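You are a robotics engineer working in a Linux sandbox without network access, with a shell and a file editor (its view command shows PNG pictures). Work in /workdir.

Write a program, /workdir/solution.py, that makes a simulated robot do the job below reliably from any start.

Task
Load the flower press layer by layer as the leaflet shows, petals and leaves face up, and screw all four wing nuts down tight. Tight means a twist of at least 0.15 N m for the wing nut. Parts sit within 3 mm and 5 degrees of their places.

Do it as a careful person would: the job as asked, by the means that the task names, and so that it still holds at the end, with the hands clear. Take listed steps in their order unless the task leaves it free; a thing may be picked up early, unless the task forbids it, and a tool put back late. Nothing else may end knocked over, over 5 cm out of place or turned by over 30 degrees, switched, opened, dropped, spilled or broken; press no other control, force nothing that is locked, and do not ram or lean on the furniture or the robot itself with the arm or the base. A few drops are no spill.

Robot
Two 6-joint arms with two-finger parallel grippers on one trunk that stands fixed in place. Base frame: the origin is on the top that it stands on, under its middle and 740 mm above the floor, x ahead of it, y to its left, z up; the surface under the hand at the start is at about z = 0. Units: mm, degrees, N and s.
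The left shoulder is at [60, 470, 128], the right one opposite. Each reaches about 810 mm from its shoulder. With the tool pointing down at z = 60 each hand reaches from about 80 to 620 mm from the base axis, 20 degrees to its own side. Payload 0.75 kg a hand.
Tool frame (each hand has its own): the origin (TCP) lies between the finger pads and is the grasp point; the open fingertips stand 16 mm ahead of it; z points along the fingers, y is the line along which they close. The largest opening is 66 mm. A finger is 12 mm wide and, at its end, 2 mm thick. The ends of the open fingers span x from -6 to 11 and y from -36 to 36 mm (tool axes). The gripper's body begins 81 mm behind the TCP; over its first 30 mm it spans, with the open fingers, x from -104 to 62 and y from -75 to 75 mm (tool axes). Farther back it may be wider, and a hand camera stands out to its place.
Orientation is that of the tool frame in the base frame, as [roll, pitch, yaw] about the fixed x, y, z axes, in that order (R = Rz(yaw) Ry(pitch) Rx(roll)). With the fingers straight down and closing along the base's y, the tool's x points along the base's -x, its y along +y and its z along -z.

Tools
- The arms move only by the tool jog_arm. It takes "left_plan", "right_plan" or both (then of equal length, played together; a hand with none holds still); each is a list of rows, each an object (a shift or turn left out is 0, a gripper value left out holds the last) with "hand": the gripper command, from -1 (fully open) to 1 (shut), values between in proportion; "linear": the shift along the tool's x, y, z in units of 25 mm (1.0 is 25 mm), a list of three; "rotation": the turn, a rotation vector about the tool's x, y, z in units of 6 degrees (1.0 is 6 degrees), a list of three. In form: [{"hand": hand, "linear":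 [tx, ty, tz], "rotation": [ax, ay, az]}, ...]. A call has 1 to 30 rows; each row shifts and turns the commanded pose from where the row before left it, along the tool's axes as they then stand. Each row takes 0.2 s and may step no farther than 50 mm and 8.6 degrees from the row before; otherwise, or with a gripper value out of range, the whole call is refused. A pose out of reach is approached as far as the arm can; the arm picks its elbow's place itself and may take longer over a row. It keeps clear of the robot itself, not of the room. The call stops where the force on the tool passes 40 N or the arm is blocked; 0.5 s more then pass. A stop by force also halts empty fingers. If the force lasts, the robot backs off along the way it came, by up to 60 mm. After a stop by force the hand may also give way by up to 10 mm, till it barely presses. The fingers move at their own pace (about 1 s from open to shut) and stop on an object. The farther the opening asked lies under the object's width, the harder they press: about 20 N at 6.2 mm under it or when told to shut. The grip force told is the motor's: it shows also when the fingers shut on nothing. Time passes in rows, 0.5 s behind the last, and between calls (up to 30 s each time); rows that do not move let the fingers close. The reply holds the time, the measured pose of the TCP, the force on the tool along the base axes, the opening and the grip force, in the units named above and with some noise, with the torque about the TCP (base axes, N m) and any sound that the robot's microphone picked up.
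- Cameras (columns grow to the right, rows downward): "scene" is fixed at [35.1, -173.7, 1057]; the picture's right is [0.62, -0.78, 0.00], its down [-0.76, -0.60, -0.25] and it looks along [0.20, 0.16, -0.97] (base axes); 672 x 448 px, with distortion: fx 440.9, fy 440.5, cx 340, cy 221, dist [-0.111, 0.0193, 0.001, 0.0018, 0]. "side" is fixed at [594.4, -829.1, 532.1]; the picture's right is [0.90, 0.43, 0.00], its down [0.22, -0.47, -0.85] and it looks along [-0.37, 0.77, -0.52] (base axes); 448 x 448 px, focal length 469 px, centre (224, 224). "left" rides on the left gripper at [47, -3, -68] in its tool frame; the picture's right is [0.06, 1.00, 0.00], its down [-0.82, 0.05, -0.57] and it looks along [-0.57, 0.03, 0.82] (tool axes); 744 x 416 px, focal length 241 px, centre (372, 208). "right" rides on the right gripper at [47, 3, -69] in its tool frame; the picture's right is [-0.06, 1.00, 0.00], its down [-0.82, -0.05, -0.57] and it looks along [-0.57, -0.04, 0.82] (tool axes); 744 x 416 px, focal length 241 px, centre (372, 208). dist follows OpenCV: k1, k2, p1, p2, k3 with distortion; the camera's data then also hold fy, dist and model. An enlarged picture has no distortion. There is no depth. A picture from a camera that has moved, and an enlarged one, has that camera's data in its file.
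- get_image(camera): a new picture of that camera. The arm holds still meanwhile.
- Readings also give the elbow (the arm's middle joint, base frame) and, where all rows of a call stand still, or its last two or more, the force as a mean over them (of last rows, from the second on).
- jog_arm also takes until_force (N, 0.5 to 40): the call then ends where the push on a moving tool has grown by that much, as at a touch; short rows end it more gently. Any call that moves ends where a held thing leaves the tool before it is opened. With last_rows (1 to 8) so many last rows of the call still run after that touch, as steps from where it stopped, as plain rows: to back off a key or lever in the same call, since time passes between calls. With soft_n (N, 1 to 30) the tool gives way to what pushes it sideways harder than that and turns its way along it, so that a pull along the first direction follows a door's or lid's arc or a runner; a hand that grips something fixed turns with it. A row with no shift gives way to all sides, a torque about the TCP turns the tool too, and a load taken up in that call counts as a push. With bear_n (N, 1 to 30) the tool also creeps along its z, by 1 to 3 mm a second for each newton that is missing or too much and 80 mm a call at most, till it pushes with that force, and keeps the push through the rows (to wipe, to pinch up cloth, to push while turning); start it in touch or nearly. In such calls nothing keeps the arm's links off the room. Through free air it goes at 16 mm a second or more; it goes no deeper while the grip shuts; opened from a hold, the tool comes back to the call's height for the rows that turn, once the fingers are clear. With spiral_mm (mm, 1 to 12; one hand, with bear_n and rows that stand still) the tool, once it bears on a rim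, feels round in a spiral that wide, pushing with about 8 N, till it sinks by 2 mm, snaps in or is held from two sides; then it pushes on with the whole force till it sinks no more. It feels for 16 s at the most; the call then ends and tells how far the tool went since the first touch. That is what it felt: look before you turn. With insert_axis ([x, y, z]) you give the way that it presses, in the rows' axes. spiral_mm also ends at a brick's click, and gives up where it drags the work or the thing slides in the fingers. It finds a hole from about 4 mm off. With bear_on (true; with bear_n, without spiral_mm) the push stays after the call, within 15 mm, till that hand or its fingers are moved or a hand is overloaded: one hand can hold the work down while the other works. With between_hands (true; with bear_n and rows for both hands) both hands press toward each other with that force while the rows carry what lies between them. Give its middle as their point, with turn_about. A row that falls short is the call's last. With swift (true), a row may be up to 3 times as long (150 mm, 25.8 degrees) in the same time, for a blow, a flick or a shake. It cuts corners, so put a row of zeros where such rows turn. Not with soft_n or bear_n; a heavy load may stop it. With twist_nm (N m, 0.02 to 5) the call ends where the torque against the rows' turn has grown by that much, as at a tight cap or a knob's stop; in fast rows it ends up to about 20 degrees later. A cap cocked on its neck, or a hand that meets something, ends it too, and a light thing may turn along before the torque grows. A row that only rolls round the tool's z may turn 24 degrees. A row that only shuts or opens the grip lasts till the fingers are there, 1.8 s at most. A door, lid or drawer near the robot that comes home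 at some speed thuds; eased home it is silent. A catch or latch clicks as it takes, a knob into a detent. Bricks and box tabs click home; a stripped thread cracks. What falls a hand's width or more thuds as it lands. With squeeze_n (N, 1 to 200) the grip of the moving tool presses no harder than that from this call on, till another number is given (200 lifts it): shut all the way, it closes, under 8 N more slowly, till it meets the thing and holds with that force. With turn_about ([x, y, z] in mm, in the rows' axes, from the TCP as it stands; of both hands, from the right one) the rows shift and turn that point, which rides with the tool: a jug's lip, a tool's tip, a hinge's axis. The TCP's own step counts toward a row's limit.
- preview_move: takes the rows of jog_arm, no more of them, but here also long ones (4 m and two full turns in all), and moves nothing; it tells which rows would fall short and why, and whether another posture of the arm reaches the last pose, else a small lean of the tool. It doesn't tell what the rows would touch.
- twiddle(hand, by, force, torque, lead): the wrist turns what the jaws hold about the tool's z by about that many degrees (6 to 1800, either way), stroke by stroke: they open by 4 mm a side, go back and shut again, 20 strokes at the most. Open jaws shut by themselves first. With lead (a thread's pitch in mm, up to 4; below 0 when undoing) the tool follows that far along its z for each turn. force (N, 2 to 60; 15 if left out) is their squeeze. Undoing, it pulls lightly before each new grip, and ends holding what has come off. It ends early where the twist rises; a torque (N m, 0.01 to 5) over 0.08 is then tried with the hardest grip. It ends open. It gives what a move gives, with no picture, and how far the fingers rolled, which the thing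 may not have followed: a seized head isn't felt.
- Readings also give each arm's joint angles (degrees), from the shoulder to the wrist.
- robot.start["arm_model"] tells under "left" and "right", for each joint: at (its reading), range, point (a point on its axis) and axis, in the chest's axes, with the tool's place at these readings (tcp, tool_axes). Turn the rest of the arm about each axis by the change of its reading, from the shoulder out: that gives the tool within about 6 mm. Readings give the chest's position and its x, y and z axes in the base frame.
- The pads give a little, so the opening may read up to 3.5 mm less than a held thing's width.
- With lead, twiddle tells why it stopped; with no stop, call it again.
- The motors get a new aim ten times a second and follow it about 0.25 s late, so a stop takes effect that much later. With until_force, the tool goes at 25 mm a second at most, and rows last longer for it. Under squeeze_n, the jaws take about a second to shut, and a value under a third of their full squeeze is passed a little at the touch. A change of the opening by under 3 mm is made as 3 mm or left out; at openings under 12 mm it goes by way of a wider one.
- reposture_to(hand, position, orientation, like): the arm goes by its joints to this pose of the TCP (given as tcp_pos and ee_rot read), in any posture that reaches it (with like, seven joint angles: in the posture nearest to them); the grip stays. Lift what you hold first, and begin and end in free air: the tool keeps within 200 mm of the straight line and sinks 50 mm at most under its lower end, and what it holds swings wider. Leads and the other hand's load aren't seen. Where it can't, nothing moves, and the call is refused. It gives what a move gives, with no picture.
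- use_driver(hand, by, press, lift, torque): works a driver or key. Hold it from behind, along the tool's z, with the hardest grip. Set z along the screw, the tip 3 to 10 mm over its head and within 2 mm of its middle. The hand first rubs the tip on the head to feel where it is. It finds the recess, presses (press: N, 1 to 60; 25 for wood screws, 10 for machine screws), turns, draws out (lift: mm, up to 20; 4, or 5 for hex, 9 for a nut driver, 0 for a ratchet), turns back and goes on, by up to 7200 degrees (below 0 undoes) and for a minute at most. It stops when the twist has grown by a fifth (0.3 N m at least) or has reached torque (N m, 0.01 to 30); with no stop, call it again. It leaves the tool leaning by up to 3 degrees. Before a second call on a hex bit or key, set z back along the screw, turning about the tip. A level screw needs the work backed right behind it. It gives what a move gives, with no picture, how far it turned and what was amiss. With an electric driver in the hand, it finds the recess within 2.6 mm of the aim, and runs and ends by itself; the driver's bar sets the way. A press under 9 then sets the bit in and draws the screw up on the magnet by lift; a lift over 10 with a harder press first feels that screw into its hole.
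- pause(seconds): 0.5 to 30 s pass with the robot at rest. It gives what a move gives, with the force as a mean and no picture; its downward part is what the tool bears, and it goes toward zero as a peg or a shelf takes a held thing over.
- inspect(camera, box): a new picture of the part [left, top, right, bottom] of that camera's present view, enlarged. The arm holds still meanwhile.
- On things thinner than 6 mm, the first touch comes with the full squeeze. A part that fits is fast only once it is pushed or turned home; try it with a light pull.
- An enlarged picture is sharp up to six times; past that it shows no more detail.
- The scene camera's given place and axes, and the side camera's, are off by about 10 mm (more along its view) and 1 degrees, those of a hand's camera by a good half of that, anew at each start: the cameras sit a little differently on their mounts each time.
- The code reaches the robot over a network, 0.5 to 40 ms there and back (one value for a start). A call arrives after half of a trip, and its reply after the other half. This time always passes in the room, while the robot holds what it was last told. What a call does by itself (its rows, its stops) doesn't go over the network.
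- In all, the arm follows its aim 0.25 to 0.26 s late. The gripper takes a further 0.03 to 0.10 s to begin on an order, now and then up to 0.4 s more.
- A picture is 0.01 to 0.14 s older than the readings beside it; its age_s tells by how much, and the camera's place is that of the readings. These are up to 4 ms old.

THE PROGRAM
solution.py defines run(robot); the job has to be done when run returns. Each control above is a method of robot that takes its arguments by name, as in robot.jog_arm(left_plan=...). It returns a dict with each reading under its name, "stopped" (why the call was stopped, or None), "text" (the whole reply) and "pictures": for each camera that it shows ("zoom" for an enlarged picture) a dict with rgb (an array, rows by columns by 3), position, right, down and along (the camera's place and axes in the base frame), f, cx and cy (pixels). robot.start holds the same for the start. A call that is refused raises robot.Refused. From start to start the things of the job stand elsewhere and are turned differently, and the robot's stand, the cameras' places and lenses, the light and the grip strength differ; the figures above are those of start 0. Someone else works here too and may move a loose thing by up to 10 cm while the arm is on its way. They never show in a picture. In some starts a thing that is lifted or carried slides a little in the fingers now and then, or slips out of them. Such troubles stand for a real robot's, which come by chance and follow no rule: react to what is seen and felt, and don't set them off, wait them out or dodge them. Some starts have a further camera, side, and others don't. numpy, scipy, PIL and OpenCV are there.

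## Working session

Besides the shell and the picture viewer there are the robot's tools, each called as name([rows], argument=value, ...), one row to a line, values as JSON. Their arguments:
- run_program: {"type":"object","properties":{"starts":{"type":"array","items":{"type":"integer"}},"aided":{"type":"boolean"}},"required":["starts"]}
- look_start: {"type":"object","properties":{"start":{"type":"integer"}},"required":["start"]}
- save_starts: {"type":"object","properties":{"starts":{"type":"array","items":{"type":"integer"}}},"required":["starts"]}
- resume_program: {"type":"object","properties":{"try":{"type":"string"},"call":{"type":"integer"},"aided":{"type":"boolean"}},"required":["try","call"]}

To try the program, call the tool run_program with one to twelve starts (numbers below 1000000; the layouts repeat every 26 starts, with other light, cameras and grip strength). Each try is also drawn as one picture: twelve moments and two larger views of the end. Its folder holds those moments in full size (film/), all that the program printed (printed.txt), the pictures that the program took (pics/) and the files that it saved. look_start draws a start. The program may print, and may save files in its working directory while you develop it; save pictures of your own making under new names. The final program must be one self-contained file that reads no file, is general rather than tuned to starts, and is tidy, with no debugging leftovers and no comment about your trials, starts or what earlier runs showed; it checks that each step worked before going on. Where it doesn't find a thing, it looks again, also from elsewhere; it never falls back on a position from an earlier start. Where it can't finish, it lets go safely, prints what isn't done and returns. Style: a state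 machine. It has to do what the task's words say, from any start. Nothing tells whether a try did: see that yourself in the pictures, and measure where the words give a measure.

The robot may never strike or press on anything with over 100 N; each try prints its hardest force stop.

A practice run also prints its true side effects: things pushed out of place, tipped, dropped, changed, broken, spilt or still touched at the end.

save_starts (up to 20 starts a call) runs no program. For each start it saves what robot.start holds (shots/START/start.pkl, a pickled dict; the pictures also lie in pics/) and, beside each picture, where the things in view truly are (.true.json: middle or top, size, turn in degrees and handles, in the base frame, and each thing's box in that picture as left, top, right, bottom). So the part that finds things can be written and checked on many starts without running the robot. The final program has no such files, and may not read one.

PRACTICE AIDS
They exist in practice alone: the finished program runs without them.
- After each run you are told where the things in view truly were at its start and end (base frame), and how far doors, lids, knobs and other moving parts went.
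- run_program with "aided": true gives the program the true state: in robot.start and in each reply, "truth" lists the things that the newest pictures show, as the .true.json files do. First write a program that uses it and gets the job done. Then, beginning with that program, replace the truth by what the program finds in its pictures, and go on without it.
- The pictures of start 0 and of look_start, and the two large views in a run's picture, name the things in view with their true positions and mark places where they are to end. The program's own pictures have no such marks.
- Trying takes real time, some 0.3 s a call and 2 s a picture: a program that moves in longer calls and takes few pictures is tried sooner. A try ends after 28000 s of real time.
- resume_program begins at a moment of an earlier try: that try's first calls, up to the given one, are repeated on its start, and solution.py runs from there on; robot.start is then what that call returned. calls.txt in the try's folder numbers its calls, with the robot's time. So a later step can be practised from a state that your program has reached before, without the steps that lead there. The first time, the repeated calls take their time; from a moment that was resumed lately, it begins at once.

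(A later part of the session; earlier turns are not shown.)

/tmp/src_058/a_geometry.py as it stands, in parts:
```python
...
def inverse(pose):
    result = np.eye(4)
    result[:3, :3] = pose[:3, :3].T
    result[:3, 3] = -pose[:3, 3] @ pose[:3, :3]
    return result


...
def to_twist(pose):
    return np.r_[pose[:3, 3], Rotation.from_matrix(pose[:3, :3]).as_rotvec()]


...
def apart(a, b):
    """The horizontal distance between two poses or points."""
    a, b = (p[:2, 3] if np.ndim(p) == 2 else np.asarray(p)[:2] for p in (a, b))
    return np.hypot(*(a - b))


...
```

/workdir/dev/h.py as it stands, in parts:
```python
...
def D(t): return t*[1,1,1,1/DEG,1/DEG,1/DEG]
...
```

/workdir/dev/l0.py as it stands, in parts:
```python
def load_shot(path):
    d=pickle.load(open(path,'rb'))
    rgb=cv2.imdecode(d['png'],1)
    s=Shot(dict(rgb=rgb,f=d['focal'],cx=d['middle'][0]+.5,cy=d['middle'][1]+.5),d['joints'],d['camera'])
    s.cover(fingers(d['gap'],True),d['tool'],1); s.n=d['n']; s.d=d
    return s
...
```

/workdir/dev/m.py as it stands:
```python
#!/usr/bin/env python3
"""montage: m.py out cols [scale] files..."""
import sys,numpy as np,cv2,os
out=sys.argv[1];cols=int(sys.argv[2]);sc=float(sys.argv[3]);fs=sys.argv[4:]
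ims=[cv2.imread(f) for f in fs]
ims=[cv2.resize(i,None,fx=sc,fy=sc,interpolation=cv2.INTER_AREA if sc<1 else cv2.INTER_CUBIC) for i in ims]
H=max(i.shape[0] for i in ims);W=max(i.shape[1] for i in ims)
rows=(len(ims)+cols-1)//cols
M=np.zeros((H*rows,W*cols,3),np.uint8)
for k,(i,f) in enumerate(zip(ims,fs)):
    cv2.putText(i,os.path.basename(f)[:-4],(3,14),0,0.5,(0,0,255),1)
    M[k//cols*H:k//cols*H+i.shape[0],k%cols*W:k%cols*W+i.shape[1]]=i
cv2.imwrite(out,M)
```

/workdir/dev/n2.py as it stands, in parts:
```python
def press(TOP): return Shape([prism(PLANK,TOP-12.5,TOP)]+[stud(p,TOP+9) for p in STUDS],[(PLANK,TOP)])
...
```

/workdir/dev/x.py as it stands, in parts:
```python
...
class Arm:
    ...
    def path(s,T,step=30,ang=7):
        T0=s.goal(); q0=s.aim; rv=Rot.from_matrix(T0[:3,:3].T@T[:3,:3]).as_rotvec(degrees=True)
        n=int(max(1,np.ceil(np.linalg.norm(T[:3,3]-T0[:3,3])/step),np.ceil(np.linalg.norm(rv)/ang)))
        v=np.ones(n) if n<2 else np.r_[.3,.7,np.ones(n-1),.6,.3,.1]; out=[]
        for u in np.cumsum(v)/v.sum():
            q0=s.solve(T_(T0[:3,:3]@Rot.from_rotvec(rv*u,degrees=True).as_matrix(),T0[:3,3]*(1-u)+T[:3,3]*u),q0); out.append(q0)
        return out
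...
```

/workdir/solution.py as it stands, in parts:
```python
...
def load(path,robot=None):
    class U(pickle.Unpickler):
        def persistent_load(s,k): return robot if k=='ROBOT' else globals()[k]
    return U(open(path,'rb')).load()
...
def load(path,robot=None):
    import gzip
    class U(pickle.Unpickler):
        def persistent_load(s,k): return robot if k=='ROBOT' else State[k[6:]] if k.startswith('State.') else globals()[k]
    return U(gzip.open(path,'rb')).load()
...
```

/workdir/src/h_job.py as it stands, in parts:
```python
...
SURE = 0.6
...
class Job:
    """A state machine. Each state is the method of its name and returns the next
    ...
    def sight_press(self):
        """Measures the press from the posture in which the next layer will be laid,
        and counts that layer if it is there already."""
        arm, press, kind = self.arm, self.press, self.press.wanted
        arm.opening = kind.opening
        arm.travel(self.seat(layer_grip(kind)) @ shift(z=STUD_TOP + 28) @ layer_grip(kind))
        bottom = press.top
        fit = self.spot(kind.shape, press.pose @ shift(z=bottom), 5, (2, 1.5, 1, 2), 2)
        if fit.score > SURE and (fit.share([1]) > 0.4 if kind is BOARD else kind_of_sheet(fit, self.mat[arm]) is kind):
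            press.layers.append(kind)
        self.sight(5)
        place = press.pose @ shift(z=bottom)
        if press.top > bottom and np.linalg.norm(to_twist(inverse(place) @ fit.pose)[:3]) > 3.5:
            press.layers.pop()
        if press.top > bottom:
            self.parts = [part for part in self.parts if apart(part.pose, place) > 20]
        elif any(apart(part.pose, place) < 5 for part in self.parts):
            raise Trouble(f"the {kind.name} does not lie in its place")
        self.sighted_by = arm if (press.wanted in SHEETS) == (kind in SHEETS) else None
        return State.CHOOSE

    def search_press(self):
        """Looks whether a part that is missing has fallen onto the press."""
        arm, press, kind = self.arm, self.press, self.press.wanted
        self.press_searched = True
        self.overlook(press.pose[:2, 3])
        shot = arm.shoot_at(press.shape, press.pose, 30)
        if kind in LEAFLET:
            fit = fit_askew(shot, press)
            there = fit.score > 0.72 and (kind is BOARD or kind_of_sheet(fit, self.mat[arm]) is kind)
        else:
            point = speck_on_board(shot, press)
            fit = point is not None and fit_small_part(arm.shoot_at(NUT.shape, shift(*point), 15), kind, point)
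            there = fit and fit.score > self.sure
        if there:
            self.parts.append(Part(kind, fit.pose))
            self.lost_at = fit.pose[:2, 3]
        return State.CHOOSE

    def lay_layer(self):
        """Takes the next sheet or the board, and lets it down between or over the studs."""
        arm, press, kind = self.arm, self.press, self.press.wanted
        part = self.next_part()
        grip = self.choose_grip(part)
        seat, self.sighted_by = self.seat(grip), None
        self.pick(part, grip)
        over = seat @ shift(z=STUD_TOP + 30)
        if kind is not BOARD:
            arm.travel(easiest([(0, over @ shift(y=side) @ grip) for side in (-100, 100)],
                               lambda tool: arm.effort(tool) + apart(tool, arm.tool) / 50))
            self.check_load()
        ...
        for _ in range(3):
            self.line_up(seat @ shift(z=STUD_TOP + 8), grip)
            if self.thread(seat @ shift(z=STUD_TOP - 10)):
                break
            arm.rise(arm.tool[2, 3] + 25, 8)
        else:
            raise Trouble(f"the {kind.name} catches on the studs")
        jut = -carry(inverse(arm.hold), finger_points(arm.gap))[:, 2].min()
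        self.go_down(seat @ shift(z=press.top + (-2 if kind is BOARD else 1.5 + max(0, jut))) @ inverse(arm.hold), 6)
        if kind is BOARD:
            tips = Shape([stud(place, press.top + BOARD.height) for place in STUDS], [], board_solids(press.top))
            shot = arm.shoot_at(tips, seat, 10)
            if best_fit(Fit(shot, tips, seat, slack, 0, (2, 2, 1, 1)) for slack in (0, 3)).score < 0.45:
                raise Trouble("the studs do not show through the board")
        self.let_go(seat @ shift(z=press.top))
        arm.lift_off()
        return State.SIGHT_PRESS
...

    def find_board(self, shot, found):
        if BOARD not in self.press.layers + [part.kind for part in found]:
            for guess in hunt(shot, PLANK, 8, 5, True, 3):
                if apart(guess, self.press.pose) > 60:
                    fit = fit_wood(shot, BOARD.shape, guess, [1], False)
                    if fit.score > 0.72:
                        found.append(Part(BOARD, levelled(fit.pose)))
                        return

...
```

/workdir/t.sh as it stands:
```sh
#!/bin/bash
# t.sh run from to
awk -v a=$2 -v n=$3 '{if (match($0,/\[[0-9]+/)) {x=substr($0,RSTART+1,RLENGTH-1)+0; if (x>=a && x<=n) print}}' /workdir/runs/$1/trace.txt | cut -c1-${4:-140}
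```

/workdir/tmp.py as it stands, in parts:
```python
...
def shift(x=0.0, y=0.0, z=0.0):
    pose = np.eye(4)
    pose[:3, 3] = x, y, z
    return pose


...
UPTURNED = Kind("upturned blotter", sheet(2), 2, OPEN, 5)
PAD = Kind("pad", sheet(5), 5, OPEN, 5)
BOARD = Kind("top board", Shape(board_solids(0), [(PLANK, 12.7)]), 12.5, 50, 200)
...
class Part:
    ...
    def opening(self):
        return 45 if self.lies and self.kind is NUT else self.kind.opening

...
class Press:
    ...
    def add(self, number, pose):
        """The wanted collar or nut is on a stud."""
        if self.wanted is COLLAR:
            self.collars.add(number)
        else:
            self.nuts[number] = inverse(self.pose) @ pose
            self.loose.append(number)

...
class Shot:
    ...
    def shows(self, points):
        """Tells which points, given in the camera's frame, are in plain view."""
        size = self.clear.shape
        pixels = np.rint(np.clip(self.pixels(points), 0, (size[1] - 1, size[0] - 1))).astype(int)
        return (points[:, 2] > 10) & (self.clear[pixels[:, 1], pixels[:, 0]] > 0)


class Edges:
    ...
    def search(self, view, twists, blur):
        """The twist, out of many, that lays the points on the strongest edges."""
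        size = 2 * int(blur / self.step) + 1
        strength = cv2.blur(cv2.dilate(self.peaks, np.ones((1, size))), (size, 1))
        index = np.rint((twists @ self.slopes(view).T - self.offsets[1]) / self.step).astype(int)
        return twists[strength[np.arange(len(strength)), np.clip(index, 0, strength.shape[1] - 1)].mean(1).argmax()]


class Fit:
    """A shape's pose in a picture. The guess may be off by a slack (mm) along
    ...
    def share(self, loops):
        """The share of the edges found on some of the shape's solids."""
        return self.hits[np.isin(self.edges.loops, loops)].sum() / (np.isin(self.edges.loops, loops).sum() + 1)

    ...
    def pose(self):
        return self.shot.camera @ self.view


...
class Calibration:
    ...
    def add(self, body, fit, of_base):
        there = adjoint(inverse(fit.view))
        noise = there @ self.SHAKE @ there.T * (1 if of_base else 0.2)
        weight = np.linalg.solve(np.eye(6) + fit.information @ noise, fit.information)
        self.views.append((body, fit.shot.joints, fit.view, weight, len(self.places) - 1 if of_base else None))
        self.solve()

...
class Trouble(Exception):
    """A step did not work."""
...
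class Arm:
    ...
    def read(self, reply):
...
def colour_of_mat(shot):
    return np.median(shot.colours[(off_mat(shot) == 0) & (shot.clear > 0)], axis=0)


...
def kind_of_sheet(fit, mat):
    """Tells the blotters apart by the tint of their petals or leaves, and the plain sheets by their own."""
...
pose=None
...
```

```bash
cd /workdir && python3 - <<'E'
import sys; sys.path.insert(0,'dev'); from sub import *
sub('h_job.py','(-2 if kind is BOARD else 1.5 + max(0, jut))','(-2 if kind is BOARD else 4 + max(0, jut))')
sub('h_job.py','''        if press.top > bottom and np.linalg.norm(to_twist(inverse(place) @ fit.pose)[:3]) > 3.5:
''','''        if press.top > bottom and max(apart(fit.pose, place), abs(fit.pose - place)[2, 3]) > 3:
''')
sub('h_job.py','''        """Takes the next sheet or the board, and lets it down between or over the studs."""
''','''        """Takes the next sheet or the board, and lets it down between or over the studs.
        The fingertips stay clear of the stack, which they would shift in opening."""
''')
E
grep -n "def apart" -A6 src/a_geometry.py; ls runs/075_start280/st | head -14; ./mk.sh "RESUME='/workdir/runs/075_start269/st/0148_LAY_LAYER.pkl'" 'STOP_AT=lambda j: len(j.press.layers)>7 or j.setbacks>1'
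```

```text
80:def apart(a, b):
81-    """The horizontal distance between two poses or points."""
82-    a, b = (p[:2, 3] if np.ndim(p) == 2 else np.asarray(p)[:2] for p in (a, b))
83-    return np.hypot(*(a - b))
84-
85-
86-def bearing(vector):
0002_PREPARE.pkl
0010_FIND_PRESS.pkl
0013_CALIBRATE.pkl
0031_SURVEY.pkl
0058_CALIBRATE.pkl
0079_SURVEY.pkl
0106_SURVEY.pkl
0120_MOVE_PRESS.pkl
0141_FIND_PRESS.pkl
0145_MOVE_PRESS.pkl
0172_MOVE_PRESS.pkl
0191_FIND_PRESS.pkl
0196_SIGHT_PRESS.pkl
0199_LAY_LAYER.pkl
2441 solution.py
```

resume_program(try="075_start269", call=148, aided=true)

```text
start 269: the program ran to its end; ended at 768 s after 342 calls; force stops 0; side effects: none; picture: runs/079_start269/film.png
truly, at the start (base frame, mm): press base middle [279.0, -42.0, 37.0], turned 86.0 degrees; press card middle [237.0, 100.0, 18.0], turned 7.0 degrees; blotter middle [398.0, 215.0, 17.0], turned 7.0 degrees; press card middle [224.0, 189.0, 18.0], turned 8.0 degrees; blotter middle [372.0, 393.0, 17.0], turned 10.0 degrees; press card middle [211.0, 278.0, 18.0], turned 10.0 degrees; blotter middle [411.0, 125.0, 17.0], turned 10.0 degrees; press card middle [198.0, 367.0, 18.0], turned 7.0 degrees; press pad middle [385.0, 304.0, 19.0], turned 8.0 degrees; top board middle [456.0, -251.0, 19.0], turned -74.0 degrees; collar middle [96.0, -283.0, 5.0], turned 150.0 degrees; collar middle [418.0, 23.0, 5.0], turned -57.0 degrees; collar middle [269.0, -362.0, 5.0], turned -107.0 degrees; collar middle [485.0, -392.0, 5.0], turned 99.0 degrees; wing nut middle [438.0, -73.0, 7.0], turned 159.0 degrees; wing nut middle [339.0, -213.0, 7.0], turned -79.0 degrees
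truly, at the end (base frame, mm): press base middle [218.0, -73.0, 37.0], turned 55.0 degrees; press card middle [218.0, -74.0, 23.0], turned 55.0 degrees; blotter middle [218.0, -74.0, 26.0], turned 54.0 degrees; press card middle [218.0, -73.0, 29.0], turned 54.0 degrees; blotter middle [218.0, -74.0, 31.0], turned 54.0 degrees; press card middle [219.0, -73.0, 34.0], turned 54.0 degrees; blotter middle [219.0, -73.0, 36.0], turned -125.0 degrees; press card middle [217.0, -75.0, 39.0], turned 54.0 degrees; press pad middle [219.0, -74.0, 43.0], turned 55.0 degrees; top board middle [456.0, -251.0, 19.0], turned -74.0 degrees; collar middle [96.0, -283.0, 5.0], turned 150.0 degrees; collar middle [418.0, 23.0, 5.0], turned -57.0 degrees; collar middle [269.0, -362.0, 5.0], turned -107.0 degrees; collar middle [485.0, -392.0, 5.0], turned 99.0 degrees; wing nut middle [438.0, -73.0, 7.0], turned 159.0 degrees; wing nut middle [339.0, -213.0, 7.0], turned -79.0 degrees
[466] SIGHT_PRESS: the pad does not lie in its place
stop at SIGHT_PRESS 490 768.5
calls 490 time 768.5
```

```bash
cd /workdir; grep -E "STACK|RELEASE|opened" runs/079_start269/trace.txt | sed 's/STACK \[218.0, -73.0, 37.0\] 5[45].0//' | cut -c1-200; python3 dev/offs.py runs/079_start269
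```

```text
[178 308s] RELEASE card sheet [-1.21 -0.16  9.78] tip z over top 5.5 force [ 1.3 -0.5  3.8] gap 59.7
[179 309s]   opened [ 0.02  0.14 -0.3 ] [ 1.5 -1.   2.7]
[184 313s]  z24(-0.8 -0.6 0)
[215 359s] RELEASE pink blotter sheet [-0.58 -0.52  6.86] tip z over top 2.8 force [ 1.1 -2.9  3.2] gap 59.7
[216 360s]   opened [-0.7   0.99 -0.95] [0.8 0.  3.4]
[221 364s]  z24(-0.8 -0.6 0) z26(-0.8 -0.6 -1)
[259 421s] RELEASE card sheet [-0.33  0.69  8.93] tip z over top 4.8 force [-0.2 -1.9  3.9] gap 59.7
[260 421s]   opened [ 0.15 -0.23 -1.63] [ 1.6 -2.3  2.9]
[265 425s]  z24(-0.8 -0.6 0) z26(-0.8 -0.6 -1) z29(0.0 0.0 -1)
[295 470s] RELEASE green blotter sheet [-1.14  0.55  6.84] tip z over top 2.8 force [ 0.3 -2.3  3.5] gap 59.7
[296 471s]   opened [ 0.41  0.31 -2.25] [-0.5  2.4  1.6]
[301 474s]  z23(-0.8 -0.6 0) z26(-0.8 -0.6 -1) z29(0.0 0.0 -1) z31(-0.8 -0.6 -1)
[333 522s] RELEASE card sheet [ 0.65 -0.64  5.65] tip z over top 1.5 force [ 1.9 -4.   3. ] gap 59.7
[334 523s]   opened [-0.01  0.   -0.52] [ 2.5 -5.   1.9]
[339 527s]  z23(-0.8 -0.6 0) z26(-0.8 -0.6 -1) z29(0.0 0.0 -1) z31(-0.8 -0.6 -1) z34(0.6 -0.8 -1)
[375 590s] RELEASE white blotter sheet [ 1.11 -0.07 10.53] tip z over top 3.2 force [-1.4  0.4  3.2] gap 59.7
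[376 591s]   opened [ 0.19 -0.1  -2.32] [ 2.3 -3.1  3.6]
[381 594s]  z23(-0.8 -0.6 0) z26(-0.8 -0.6 -1) z29(0.0 0.0 -1) z31(-0.8 -0.6 -1) z34(0.6 -0.8 -1) z36(0.6 -0.8 0)
[413 642s] RELEASE card sheet [-1.61  0.2   7.71] tip z over top 3.5 force [ 0.  -1.3  2.3] gap 59.7
[414 642s]   opened [ 0.2   0.27 -1.45] [-3.3  6.   1. ]
[419 646s]  z23(-0.8 -0.6 0) z26(-0.8 -0.6 -1) z29(0.0 0.0 -1) z31(-0.8 -0.6 -1) z34(0.6 -0.8 -1) z36(0.6 -0.8 0) z39(-2.2 -0.3 -1)
[460 712s] RELEASE pad sheet [ 0.44 -0.62  9.09] tip z over top 5.6 force [ 1.  -1.7  3.3] gap 59.7
[461 713s]   opened [ 0.2  -0.81 -1.63] [ 0.9 -2.6  4.2]
[466 716s]  z23(-0.8 -0.6 0) z26(-0.8 -0.6 -1) z29(0.0 0.0 -1) z31(-0.8 -0.6 -1) z34(0.6 -0.8 -1) z36(0.6 -0.8 0) z39(-2.2 -0.3 -1) z43(-0.2 -1.4 0)
[489 762s]  z23(-0.8 -0.6 0) z26(-0.8 -0.6 -1) z29(0.0 0.0 -1) z31(-0.8 -0.6 -1) z34(0.6 -0.8 -1) z36(0.6 -0.8 0) z39(-2.2 -0.3 -1) z43(-0.2 -1.4 0)
079_start269 (-1.0 -0.2) (-0.6 -0.7) ( 0.4  0.1) (-0.3  0.2) ( 0.3 -0.6) ( 1.3 -0.7) ( 0.2  0.0) ( 0.2 -1.0)  max 1.5
8 mean [ 0.08 -0.36  0.04  0.58 -0.3  32.  ] sd [0.66 0.43 0.13 0.91 0.43 5.92] r>2 0 r>2.5 0 r>3 0
corr held vs laid 0.2837146873379895 0.5852664996186054
```

```bash
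cd /workdir && ./t.sh 079_start269 405 420 | cut -c1-170; ./t.sh 079_start269 455 490 | cut -c1-170; python3 dev/m.py v/a.jpg 2 1 runs/079_start269/ov/04{18,19,65,66}_*.jpg
```

```text
    [410] check_load card s=0.99 n=346 (213.9 -72.2 83.3 y55.1 t0.6) 
[413 642s] RELEASE card sheet [-1.61  0.2   7.71] tip z over top 3.5 force [ 0.  -1.3  2.3] gap 59.7
[414 642s]   opened [ 0.2   0.27 -1.45] [-3.3  6.   1. ]
    [412] check_load card s=0.99 n=346 (212.9 -73.1 63.2 y55.0 t0.6) 
[415 644s] == SIGHT_PRESS left L6 C0 N0 (214.1 -71.7 0.1 y55.0 t0.0)
    [418] sight_press card s=0.77 n=437 (214.0 -71.7 37.8 y54.8 t0.6) 
[419 646s] STACK [218.0, -73.0, 37.0] 55.0 z23(-0.8 -0.6 0) z26(-0.8 -0.6 -1) z29(0.0 0.0 -1) z31(-0.8 -0.6 -1) z34(0.6 -0.8 -1) z36(0.6 -0.
    [419] sight press s=0.78 n=342 (213.9 -71.9 -0.1 y55.0 t0.3) 
[419 646s] == LAY_LAYER left L7 C0 N0 (214.2 -71.7 -0.1 y55.0 t0.0)
    [457] check_load pad s=0.99 n=345 (214.1 -71.6 80.2 y55.1 t0.3) 
[460 712s] RELEASE pad sheet [ 0.44 -0.62  9.09] tip z over top 5.6 force [ 1.  -1.7  3.3] gap 59.7
[461 713s]   opened [ 0.2  -0.81 -1.63] [ 0.9 -2.6  4.2]
    [459] check_load pad s=0.99 n=345 (215.0 -72.1 64.2 y55.1 t0.3) 
[462 714s] == SIGHT_PRESS left L7 C0 N0 (214.2 -71.7 -0.1 y55.0 t0.0)
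    [465] sight_press pad s=0.97 n=440 (215.1 -72.4 41.0 y55.1 t0.2) 
[466 716s] STACK [218.0, -73.0, 37.0] 55.0 z23(-0.8 -0.6 0) z26(-0.8 -0.6 -1) z29(0.0 0.0 -1) z31(-0.8 -0.6 -1) z34(0.6 -0.8 -1) z36(0.6 -0.
    [466] sight press s=0.67 n=342 (214.1 -72.0 0.0 y55.0 t0.2) 
[466 716s] !! TROUBLE the pad does not lie in its place
[466 716s] == RECOVER left L7 C0 N0 (214.2 -71.8 0.0 y55.0 t0.0)
[468 719s] == FIND_PRESS left L7 C0 N0 (214.2 -71.8 0.0 y55.0 t0.0)
    [472] find_press press s=0.78 n=548 (215.6 -72.0 1.3 y54.9 t1.0) 
[472 727s] == SURVEY left L7 C0 N0 (215.6 -72.0 0.0 y54.9 t0.0)
    [474] find_sheets card s=0.64 n=216 (215.6 238.0 -0.8 y8.8 t0.2) 
    [476] find_sheets card s=0.67 n=231 (233.7 93.6 -1.0 y8.7 t0.0) 
    [478] find_sheets card s=0.62 n=230 (369.8 257.7 16.2 y8.9 t0.1) 
    [480] find_sheets card s=0.61 n=232 (357.5 354.6 15.6 y8.9 t0.0) 
    [482] find_sheets card s=0.77 n=129 (419.7 265.4 11.9 y98.6 t2.2) 
    [484] find_sheets card s=0.62 n=216 (400.8 365.7 5.6 y99.3 t2.4) 
    [486] find_sheets card s=0.63 n=211 (340.4 352.8 5.4 y96.3 t5.3) 
[486 756s] parts
[486 756s] == SIGHT_PRESS left L7 C0 N0 (215.6 -72.0 0.0 y54.9 t0.0)
    [488] sight_press pad s=0.96 n=442 (215.0 -72.3 41.3 y55.0 t0.7) 
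[489 762s] STACK [218.0, -73.0, 37.0] 55.0 z23(-0.8 -0.6 0) z26(-0.8 -0.6 -1) z29(0.0 0.0 -1) z31(-0.8 -0.6 -1) z34(0.6 -0.8 -1) z36(0.6 -0.
    [489] sight press s=0.88 n=357 (214.1 -71.6 0.2 y55.0 t0.2) 
[490 768s] == SIGHT_PRESS right L8 C0 N0 (214.3 -71.4 0.2 y55.0 t0.0)
```

View /workdir/v/a.jpg

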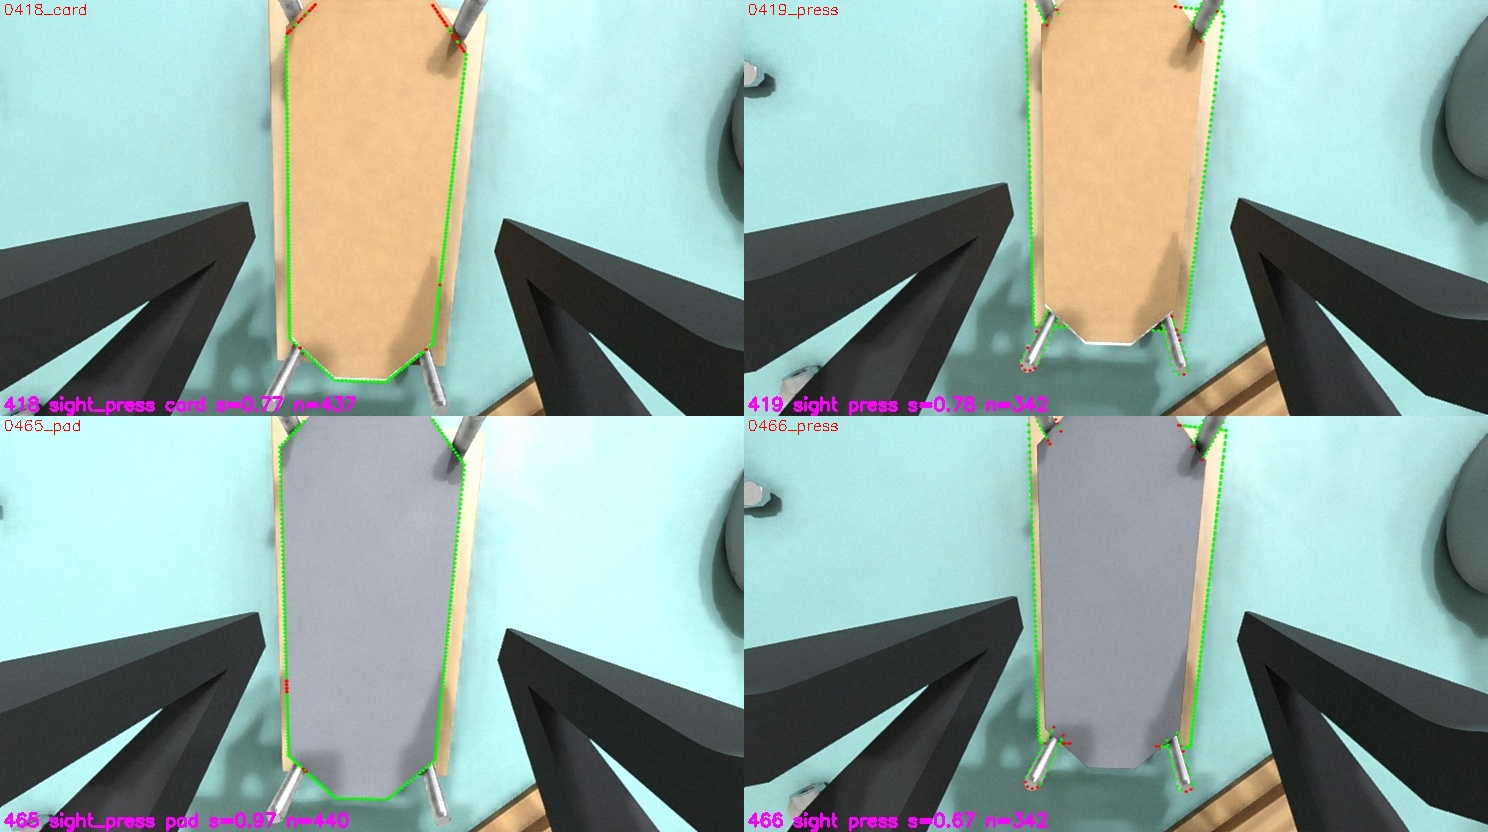

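```bash
cd /workdir && grep -n "def colour_of_mat" -B2 -A45 src/f_find.py; cat > dev/o3.py <<'E'
import pickle,glob
np.set_printoptions(precision=2,suppress=True,linewidth=200)
j=load('runs/079_start269/st/0462_SIGHT_PRESS.pkl'); k=load('runs/079_start269/st/0486_SIGHT_PRESS.pkl')
for n,job in((465,j),(488,k)):
    s=load_shot(f'runs/079_start269/sh/{n:04d}.pkl')
    f=Fit(s,PAD.shape,job.press.pose@shift(z=job.press.top),5,2,(2,1.5,1,2))
    print(n,f.score,job.mat[job.left],colour_of_mat(s),kind_of_sheet(f,job.mat[job.left]) and kind_of_sheet(f,job.mat[job.left]).name)
E
./mk.sh >/dev/null; cat solution.py dev/l0.py dev/o3.py > tmp.py; python3 tmp.py
```

```text
131-
132-
133:def colour_of_mat(shot):
134-    return np.median(shot.colours[(off_mat(shot) == 0) & (shot.clear > 0)], axis=0)
135-
136-
137-def tints(shot, view, points, mat):
138-    """How much redder, lighter and bluer than the mat some points of a thing are."""
139-    points = carry(view, points)
140-    colours = shot.sample(shot.pixels(points)[None])[0][shot.shows(points)] - mat
141-    return colours - colours[:, [1]] * [1, 0, 1]
142-
143-
144-def kind_of_sheet(fit, mat):
145-    """Tells the blotters apart by the tint of their petals or leaves, and the plain sheets by their own."""
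146-    border = tints(fit.shot, fit.view, at_height(outline_points(SHEET * 0.88, 5)[0], 3), mat)
147-    middle = tints(fit.shot, fit.view, lattice(3, (3, -50, 50, -12, 12), (3, -50, 50, -12, 12)), mat)
148-    if min(len(border), len(middle)) < 20:
149-        return None
150-    paper = np.median(border, axis=0)
151-    flora = middle[np.linalg.norm((middle - paper)[:, ::2], axis=1) > 0.12]
152-    if len(flora) > len(middle) / 4:
153-        tint, play = np.median(flora, axis=0)[::2], 0.45
154-        known = {(1.85, 0.6): PINK, (-0.18, -0.62): GREEN, (0.72, 0.17): WHITE}
155-    else:
156-        tint, play = paper[::2], 0.15
157-        known = {(0.46, -0.31): CARD, (0.48, 0.07): UPTURNED, (0.13, -0.18): UPTURNED,
158-                 (0.25, 0.04): PAD if paper[1] < -0.05 else UPTURNED}
159-    nearest = min(known, key=lambda usual: apart(usual, tint))
160-    return known[nearest] if apart(nearest, tint) < play else None
465 0.9666496816735796 [5.   5.27 5.26] [5.34 5.58 5.58] upturned blotter
488 0.9410140660219677 [5.1  5.36 5.35] [5.2  5.45 5.45] pad
```

```bash
cd /workdir && python3 - <<'E'
import sys; sys.path.insert(0,'dev'); from sub import *
sub('h_job.py','''        if fit.score > SURE and (fit.share([1]) > 0.4 if kind is BOARD else kind_of_sheet(fit, self.mat[arm]) is kind):
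''','''        if fit.score > SURE and (fit.share([1]) > 0.4 if kind is BOARD else self.is_wanted(fit)):
''')
sub('h_job.py','''(kind is BOARD or kind_of_sheet(fit, self.mat[arm]) is kind)''','''(kind is BOARD or self.is_wanted(fit))''')
sub('h_job.py','''    def find_board(self, shot, found):
''','''    def is_wanted(self, fit):
        """Whether a sheet is the next layer. Once the blotters are in, a grey one is the pad however light it shows."""
        kind = kind_of_sheet(fit, self.mat[self.arm])
        return kind is self.press.wanted or (kind is UPTURNED and self.press.wanted is PAD)

    def find_board(self, shot, found):
''')
E
cat > dev/o4.py <<'E'
import re,sys,glob,numpy as np
rx=re.compile(r'\[(\d+)\] (\w+) (\w+) s=([\d.]+) n=\d+ \(([-\d.]+) ([-\d.]+) ([-\d.]+) y([-\d.]+) t([-\d.]+)\)')
rows=[]
for d in sorted(sum([glob.glob(a) for a in sys.argv[1:]],[])):
    L=open(d+'/trace.txt').read().split('\n'); loads=[]; pend=None; prev=state=None
    for l in L:
        if '==' in l:
            prev,state=state,l.split('==')[1].split()[0]
            m=re.search(r'\(([-\d.]+) ([-\d.]+) ',l)
            if m and state=='LAY_LAYER': P=np.array(m.groups(),float)
        m=rx.search(l)
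        if not m: continue
        n,who,name,s,x,y,z,yaw,t=m.groups(); v=np.array([x,y],float)
        if who=='check_load': loads.append(v)
        if who=='sight_press' and prev=='LAY_LAYER' and float(s)>0.85 and name!='top_board': pend=v
        elif who=='sight' and pend is not None:
            u=P-[60,470]; u/=np.linalg.norm(u); R=np.array([u,[-u[1],u[0]]])
            rows.append(np.r_[R@(loads[-2]-P),R@(loads[-1]-P),R@(pend-v)]); pend=None
A=np.array(rows); np.set_printoptions(precision=2,suppress=True)
print(len(A),'radial,tangential: lined up | threaded | laid'); print('mean',A.mean(0)); print('sd  ',A.std(0))
for k in (0,1):
    b=np.polyfit(A[:,2+k],A[:,4+k],1); print('rt'[k],'slope,offset',b,'residual',np.std(A[:,4+k]-np.polyval(b,A[:,2+k])).round(2))
E
python3 dev/o4.py 'runs/059_start*' 'runs/075_*' runs/078_start269 runs/079_start269
```

```text
120 radial,tangential: lined up | threaded | laid
mean [ 0.04 -0.    0.09 -0.03  0.19  0.04]
sd   [0.26 0.31 0.51 0.73 0.75 0.84]
r slope,offset [0.58 0.13] residual 0.69
t slope,offset [0.52 0.06] residual 0.75
```

```bash
cd /workdir && python3 - <<'E'
import re,glob,numpy as np,collections
rx=re.compile(r'\[(\d+)\] (\w+) (\w+) s=([\d.]+) n=\d+ \(([-\d.]+) ([-\d.]+) ([-\d.]+) y')
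H=[3,2,3,2,3,2,3,5,12.5]; D=collections.defaultdict(list)
for d in glob.glob('runs/059_start*')+glob.glob('runs/07[589]_start*'):
    prev=state=pend=None
    for l in open(d+'/trace.txt'):
        if '==' in l: prev,state=state,l.split('==')[1].split()[0]; k=int(re.search(r'L(\d) C',l).group(1))
        m=rx.search(l)
        if not m: continue
        n,who,name,s,x,y,z=m.groups(); v=np.array([x,y,z],float)
        if who=='sight_press' and prev=='LAY_LAYER' and float(s)>.6: pend=v
        elif who=='sight' and pend is not None:
            D[k].append((pend[2]-v[2]-22.2-sum(h-.15 for h in H[:k]),np.hypot(*(pend-v)[:2]))); pend=None
for k in sorted(D): a=np.array(D[k]); print(k,len(a),'dz mean %.1f min %.1f max %.1f'%(a[:,0].mean(),a[:,0].min(),a[:,0].max()),'r max %.1f'%a[:,1].max())
E
python3 - <<'E'
import sys; sys.path.insert(0,'/workdir/dev'); from sub import *
sub('h_job.py','''        if press.top > bottom and max(apart(fit.pose, place), abs(fit.pose - place)[2, 3]) > 3:
''','''        if press.top > bottom and (apart(fit.pose, place) > 3 or abs(fit.pose - place)[2, 3] > 3.5):
''')
E
cat > dev/x3.py <<'E'
def _exp():
    "practice only: has two sheets released 2.5 mm to the side and judged misplaced once, to try the re-laying"
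    sp=Job.sight_press; done=set()
    def f(s):
        k=len(s.press.layers); parts=list(s.parts); r=sp(s)
        if len(s.press.layers)>k and k in (2,3) and k not in done:
            done.add(k); s.press.layers.pop(); s.parts=parts; raise Trouble('practice: misplaced')
        return r
    Job.sight_press=f
_exp()
E
./mk.sh "RESUME='/workdir/runs/075_start269/st/0148_LAY_LAYER.pkl'" 'STOP_AT=lambda j: len(j.press.layers)>4 or j.setbacks>3' "$(cat dev/x3.py)"
```

```text
0 16 dz mean 0.4 min 0.0 max 0.7 r max 2.2
1 16 dz mean 1.0 min 0.8 max 1.3 r max 2.0
2 16 dz mean 0.8 min 0.3 max 1.1 r max 1.8
3 16 dz mean 1.1 min 0.8 max 1.4 r max 1.8
4 16 dz mean 1.0 min 0.5 max 2.0 r max 1.9
5 16 dz mean 1.5 min 1.1 max 2.2 r max 1.5
6 14 dz mean 1.1 min 0.4 max 1.9 r max 1.9
7 15 dz mean 0.4 min -0.1 max 1.9 r max 1.8
8 11 dz mean -0.2 min -0.3 max -0.2 r max 0.5
2456 solution.py
```

resume_program(try="075_start269", call=148, aided=true)

```text
start 269: the program ran to its end; ended at 700 s after 276 calls; force stops 0; side effects: none; picture: runs/080_start269/film.png
truly, at the start (base frame, mm): press base middle [279.0, -42.0, 37.0], turned 86.0 degrees; press card middle [237.0, 100.0, 18.0], turned 7.0 degrees; blotter middle [398.0, 215.0, 17.0], turned 7.0 degrees; press card middle [224.0, 189.0, 18.0], turned 8.0 degrees; blotter middle [372.0, 393.0, 17.0], turned 10.0 degrees; press card middle [211.0, 278.0, 18.0], turned 10.0 degrees; blotter middle [411.0, 125.0, 17.0], turned 10.0 degrees; press card middle [198.0, 367.0, 18.0], turned 7.0 degrees; press pad middle [385.0, 304.0, 19.0], turned 8.0 degrees; top board middle [456.0, -251.0, 19.0], turned -74.0 degrees; collar middle [96.0, -283.0, 5.0], turned 150.0 degrees; collar middle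 [418.0, 23.0, 5.0], turned -57.0 degrees; collar middle [269.0, -362.0, 5.0], turned -107.0 degrees; collar middle [485.0, -392.0, 5.0], turned 99.0 degrees; wing nut middle [438.0, -73.0, 7.0], turned 159.0 degrees; wing nut middle [339.0, -213.0, 7.0], turned -79.0 degrees
truly, at the end (base frame, mm): press base middle [218.0, -73.0, 37.0], turned 55.0 degrees; press card middle [217.0, -75.0, 23.0], turned 54.0 degrees; blotter middle [218.0, -74.0, 26.0], turned 54.0 degrees; press card middle [219.0, -75.0, 29.0], turned 54.0 degrees; blotter middle [217.0, -74.0, 31.0], turned 54.0 degrees; press card middle [218.0, -73.0, 34.0], turned 54.0 degrees; blotter middle [411.0, 125.0, 17.0], turned 10.0 degrees; press card middle [198.0, 367.0, 18.0], turned 7.0 degrees; press pad middle [385.0, 304.0, 19.0], turned 8.0 degrees; top board middle [456.0, -251.0, 19.0], turned -74.0 degrees; collar middle [96.0, -283.0, 5.0], turned 150.0 degrees; collar middle [418.0, 23.0, 5.0], turned -57.0 degrees; collar middle [269.0, -362.0, 5.0], turned -107.0 degrees; collar middle [485.0, -392.0, 5.0], turned 99.0 degrees; wing nut middle [438.0, -73.0, 7.0], turned 159.0 degrees; wing nut middle [339.0, -213.0, 7.0], turned -79.0 degrees
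[283] SIGHT_PRESS: practice: misplaced
[342] SIGHT_PRESS: practice: misplaced
[365] LAY_LAYER: there is no room for the hand
stop at LAY_LAYER 424 699.5
calls 424 time 699.5
```

```bash
cd /workdir; grep -E "STACK|RELEASE|==|TROUBLE|creep|search_press|fit_askew" runs/080_start269/trace.txt | sed 's/STACK \[218.0, -73.0, 37.0\] 5[45].0//' | cut -c1-170
```

```text
[148 268s] == LAY_LAYER left L0 C0 N0 (214.2 -71.8 0.3 y55.0 t0.0)
[158 281s]    creep 3 calls, miss [-0.6  -0.03  0.57]
[180 313s] RELEASE card sheet [-1.84  0.34  5.82] tip z over top 2.8 force [ 0.8 -2.2  4.3] gap 59.7
[182 315s] == SIGHT_PRESS left L0 C0 N0 (214.2 -71.8 0.3 y55.0 t0.0)
[186 318s]  z24(-2.2 -0.3 -1)
[186 318s] == LAY_LAYER left L1 C0 N0 (214.4 -71.7 0.1 y55.0 t0.0)
[196 332s]    creep 3 calls, miss [-0.6   0.43 -1.17]
[220 368s] RELEASE pink blotter sheet [-0.67  0.37 11.1 ] tip z over top 3.6 force [ 0.9 -1.8  4.5] gap 59.7
[222 370s] == SIGHT_PRESS left L1 C0 N0 (214.4 -71.7 0.1 y55.0 t0.0)
[226 372s]  z24(-2.2 -0.3 -1) z26(-0.8 -0.6 -1)
[226 372s] == LAY_LAYER left L2 C0 N0 (214.2 -71.8 0.1 y55.0 t0.0)
[237 389s]    creep 3 calls, miss [0.39 0.24 0.57]
[277 457s] RELEASE card sheet [-0.67 -1.62  5.64] tip z over top 2.3 force [ 0.6 -1.   3.9] gap 59.7
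[279 459s] == SIGHT_PRESS left L2 C0 N0 (214.2 -71.8 0.1 y55.0 t0.0)
[283 462s]  z24(-2.2 -0.3 -1) z26(-0.8 -0.6 -1) z29(-1.1 -2.0 -1)
[283 462s] !! TROUBLE practice: misplaced
[283 462s] == RECOVER left L2 C0 N0 (214.4 -71.9 0.2 y55.0 t0.0)
[285 464s] == FIND_PRESS left L2 C0 N0 (214.4 -71.9 0.2 y55.0 t0.0)
[288 470s] == SURVEY left L2 C0 N0 (214.5 -70.8 0.0 y54.9 t0.0)
[302 500s] == SIGHT_PRESS left L2 C0 N0 (214.5 -70.8 0.0 y54.9 t0.0)
[305 506s]  z24(-2.2 -0.3 -1) z26(-0.8 -0.6 -1) z29(-1.1 -2.0 -1)
[305 506s] == LAY_LAYER left L3 C0 N0 (214.0 -71.6 0.2 y55.0 t0.0)
[315 522s]    creep 3 calls, miss [ 0.78  0.51 -0.22]
[336 554s] RELEASE green blotter sheet [-1.19  0.6   8.72] tip z over top 4.7 force [ 0.7 -1.4  3.8] gap 59.7
[338 556s] == SIGHT_PRESS left L3 C0 N0 (214.0 -71.6 0.2 y55.0 t0.0)
[342 559s]  z23(-2.2 -0.3 -1) z26(-0.8 -0.6 -1) z29(-1.1 -2.0 -1) z31(-1.4 0.2 -1)
[342 559s] !! TROUBLE practice: misplaced
[342 559s] == RECOVER left L3 C0 N0 (214.6 -71.6 0.1 y55.0 t0.0)
[344 561s] == FIND_PRESS left L3 C0 N0 (214.6 -71.6 0.1 y55.0 t0.0)
[348 569s] == SURVEY left L3 C0 N0 (214.9 -69.2 0.0 y55.0 t0.0)
[362 600s] == SIGHT_PRESS left L3 C0 N0 (214.9 -69.2 0.0 y55.0 t0.0)
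[365 605s]  z23(-2.2 -0.3 -1) z26(-0.8 -0.6 -1) z29(-1.1 -2.0 -1) z31(-1.4 0.2 -1)
[365 605s] == LAY_LAYER left L4 C0 N0 (214.0 -71.7 0.2 y55.0 t0.0)
[365 605s] !! TROUBLE there is no room for the hand
[365 605s] == RECOVER left L4 C0 N0 (214.0 -71.7 0.2 y55.0 t0.0)
[367 608s] == FIND_PRESS left L4 C0 N0 (214.0 -71.7 0.2 y55.0 t0.0)
[372 616s] == SURVEY left L4 C0 N0 (214.2 -70.8 0.0 y54.9 t0.0)
[386 646s] == SIGHT_PRESS left L4 C0 N0 (214.2 -70.8 0.0 y54.9 t0.0)
[389 652s]  z23(-2.2 -0.3 -1) z26(-0.8 -0.6 -1) z29(-1.1 -2.0 -1) z31(-1.4 0.2 -1)
[389 652s] == LAY_LAYER left L4 C0 N0 (214.3 -71.4 0.3 y55.0 t0.0)
[400 670s]    creep 3 calls, miss [-0.35  1.77  0.37]
[418 695s] RELEASE card sheet [-0.66  0.34  5.14] tip z over top 1.4 force [ 2.4 -3.2  3.3] gap 59.7
[420 697s] == SIGHT_PRESS left L4 C0 N0 (214.3 -71.4 0.3 y55.0 t0.0)
[424 700s]  z23(-2.2 -0.3 -1) z26(-0.8 -0.6 -1) z29(-1.1 -2.0 -1) z31(-1.4 0.2 -1) z34(0.0 0.0 -1)
[424 700s] == LAY_LAYER left L5 C0 N0 (214.3 -71.7 0.3 y55.0 t0.0)
```

```bash
cd /workdir && grep -E "parts" runs/080_start269/trace.txt; ./t.sh 080_start269 348 366 | cut -c1-150; python3 dev/m.py v/a.jpg 3 0.7 runs/080_start269/ov/03{50,52,54,56,58,60,62}_*.jpg; grep -n "def easiest" -A22 src/*.py | cut -d- -f3- ; cat src/e_a_room.py
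```

```text
[302 500s] parts card(203.5 280.6 15.6 y10.2 t0.1) white blotter(401.5 129.2 17.9 y10.2 t0.3) green blotter(360.3 396.8 16.9 y10.4 t0.5) pad(375.2 307.8 16.0 y8.9 t0.2) card(189.3 368.6 15.9 y7.2 t0.1)
[362 600s] parts card(205.1 283.9 7.9 y9.3 t4.3) white blotter(402.2 130.0 17.6 y10.2 t0.3) pad(375.0 307.8 16.0 y8.9 t0.2) card(188.6 368.8 15.8 y7.2 t0.1)
[386 646s] parts card(203.2 280.0 15.6 y10.1 t0.1) white blotter(402.3 129.5 17.6 y10.2 t0.3) pad(374.9 307.6 16.0 y8.8 t0.2) card(188.7 369.0 16.2 y7.1 t0.1)
    [348] find_press press s=0.93 n=566 (214.3 -70.6 -0.3 y55.0 t0.2) 
[348 569s] == SURVEY left L3 C0 N0 (214.9 -69.2 0.0 y55.0 t0.0)
    [350] find_sheets card s=0.94 n=207 (205.1 283.9 7.9 y9.3 t4.3) 
    [352] find_sheets card s=0.81 n=188 (402.2 130.0 17.6 y10.2 t0.3) 
    [354] find_sheets card s=0.97 n=227 (383.0 313.9 6.3 y9.0 t3.0) 
    [356] find_sheets card s=0.97 n=249 (375.3 308.4 16.2 y8.6 t2.2) 
    [358] find_sheets card s=0.93 n=158 (375.4 303.7 4.6 y7.9 t3.6) 
    [360] find_sheets card s=0.98 n=233 (375.0 307.8 16.0 y8.9 t0.2) 
    [362] find_sheets card s=0.98 n=238 (188.6 368.8 15.8 y7.2 t0.1) 
[362 600s] parts card(205.1 283.9 7.9 y9.3 t4.3) white blotter(402.2 130.0 17.6 y10.2 t0.3) pad(375.0 307.8 16.0 y8.9 t0.2) card(188.6 368.8
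[362 600s] == SIGHT_PRESS left L3 C0 N0 (214.9 -69.2 0.0 y55.0 t0.0)
    [364] sight_press green_blotter s=0.98 n=453 (213.2 -72.2 31.2 y54.8 t0.2) 
[365 605s] STACK [218.0, -73.0, 37.0] 55.0 z23(-2.2 -0.3 -1) z26(-0.8 -0.6 -1) z29(-1.1 -2.0 -1) z31(-1.4 0.2 -1)
    [365] sight press s=0.94 n=410 (213.7 -72.0 0.2 y55.0 t0.4) 
[365 605s] == LAY_LAYER left L4 C0 N0 (214.0 -71.7 0.2 y55.0 t0.0)
[365 605s] !! TROUBLE there is no room for the hand
[365 605s] == RECOVER left L4 C0 N0 (214.0 -71.7 0.2 y55.0 t0.0)
src/g_plan.py:10:def easiest(options, effort, limit=80, allowed=lambda choice: True):
    """Of options (bias, choice), the allowed choice with the least bias plus effort."""
    least, best = limit, None
    for bias, choice in sorted(options, key=lambda option: option[0]):
        if bias >= least:
            break
        cost = bias + effort(choice)
        if cost < least and allowed(choice):
            least, best = cost, choice
    if best is None:
        raise Trouble("there is no room for the hand")
    return best


def awkwardness(pose, with_left, margin=0):
    """By how many mm the press stands too far for exact work, or too near the mast."""
    studs = carry(pose, at_height(STUDS, 0))
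    cost = (max(0, max(apart(stud, SHOULDERS["right"]) for stud in studs) - 515 + margin)
            + 3 * max(0, 170 + margin - min(apart(stud, MAST) for stud in studs)))
    if with_left:
        cost += min(strain_of_laying(pose @ turn(2, flip), margin) for flip in (0, 180))
    return cost



# ---------------------------------------------------------------------------
# A map of how high things stand on the table
# ---------------------------------------------------------------------------
MAST = np.array([-12.0, 0.0])
LEFT_WALL = 600


def off_mat(shot):
    """Tells which pixels show something else than the mat, the least red thing there is."""
    redness = shot.colours[..., 0] - shot.colours[..., 1]
    return (redness > np.percentile(redness[shot.clear > 0], 20) + 0.11).astype(np.uint8)


def disc(radius):
    return cv2.getStructuringElement(cv2.MORPH_ELLIPSE, (2 * radius + 1, 2 * radius + 1))


class Room:
    """The table is free where it has been seen bare. What else has been seen is
    taken to be as high as the rack, or to rise like the leaflet at the far side."""

    CORNER, SIZE, CELL = np.array([-150.0, -800.0]), (360, 640), 2.5
    CLUTTER, UNSEEN, NEAR_SIDE, FAR_SIDE = 25, 90, 100, 480
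    ROBOT = [(0, 0, 46, 36), (0, 0, 33, 76)] + [(60, y, *size) for y in (470, -470) for size in ((122, 12), (68, 200))]

    def __init__(self):
        self.x, self.y = self.CORNER[:, None, None] + np.indices(self.SIZE) * self.CELL
        self.forget()
        self.build()

    def forget(self):
        self.seen, self.bare = np.zeros(self.SIZE, bool), np.zeros(self.SIZE, bool)

    def carve(self, shot, things):
        """Learns from a picture; the table under and behind the known things is bare."""
        covered = off_mat(shot)
        for thing in things:
            covered &= 1 - shot.silhouette(thing.shape, thing.pose, shot.focal / 70)
        points = carry(inverse(shot.camera), np.c_[self.x.ravel(), self.y.ravel(), np.zeros(self.x.size)])
        seen = (shot.shows(points) & (points[:, 2] < 650)).reshape(self.SIZE)
        covered = shot.sample(shot.pixels(points).reshape(*self.SIZE, 2), covered.astype(np.float32)) > 0.5
        covered = cv2.morphologyEx((covered & seen).astype(np.uint8), cv2.MORPH_OPEN, disc(1))
        self.seen |= seen
        self.bare |= seen & (cv2.morphologyEx(covered, cv2.MORPH_CLOSE, disc(5)) == 0)

    def build(self):
        low = self.seen | (self.x < self.NEAR_SIDE)
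        heights = np.where(self.bare, 0, np.where(low, self.CLUTTER, self.UNSEEN)).astype(np.float32)
        for row in np.flatnonzero(self.x[:, 0] > self.FAR_SIDE):
            heights[row] = np.where(self.bare[row], 0, np.maximum(heights[row], heights[row - 1] + 1.5 * self.CELL))
        for x, y, radius, height in self.ROBOT:
            heights[(np.hypot(self.x - x, self.y - y) < radius) & ~self.bare] = height
        self.fixed = heights
        self.space = cv2.distanceTransform((heights == 0).astype(np.uint8), cv2.DIST_L2, 5) * self.CELL
        self.furnish([])

    def furnish(self, things):
        """Draws the things that the hand has to keep clear of."""
        heights = self.fixed.copy()
        solids = [carry(thing.pose, solid.corners) for thing in things
                  for solid in thing.shape.solids + thing.shape.screens]
        for corners in solids:
            layer = np.zeros(self.SIZE, np.float32)
            outline = cv2.convexHull(np.fliplr(self.cells(corners)).astype(np.int32))
            cv2.fillConvexPoly(layer, outline, corners[:, 2].max())
            np.maximum(heights, layer, out=heights)
        self.tight, self.snug, self.wide = (cv2.dilate(heights, disc(cells)) for cells in (1, 3, 7))

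    def cells(self, points):
        return np.clip(np.rint((points[..., :2] - self.CORNER) / self.CELL).astype(int), 0, np.subtract(self.SIZE, 1))

    def at(self, grid, points):
        cells = self.cells(points)
        return grid[cells[..., 0], cells[..., 1]]

    def intrusion(self, points, margin):
        """How far points come into a margin over the things, or near the mast or the wall."""
        over = (3 * self.at(self.snug, points) + self.at(self.wide, points)) / 4 + margin - points[:, 2]
        beside = np.maximum(32 + margin - np.linalg.norm(points[:, :2], axis=1), points[:, 1] - LEFT_WALL)
        return max(0, over.max(), beside.max())

    def crowding(self, points, floor):
        """How many finger points are in things that stand higher than a floor."""
        heights = self.at(self.tight, points)
        return ((heights > floor) & (heights + 1 > points[:, 2])).sum()
```

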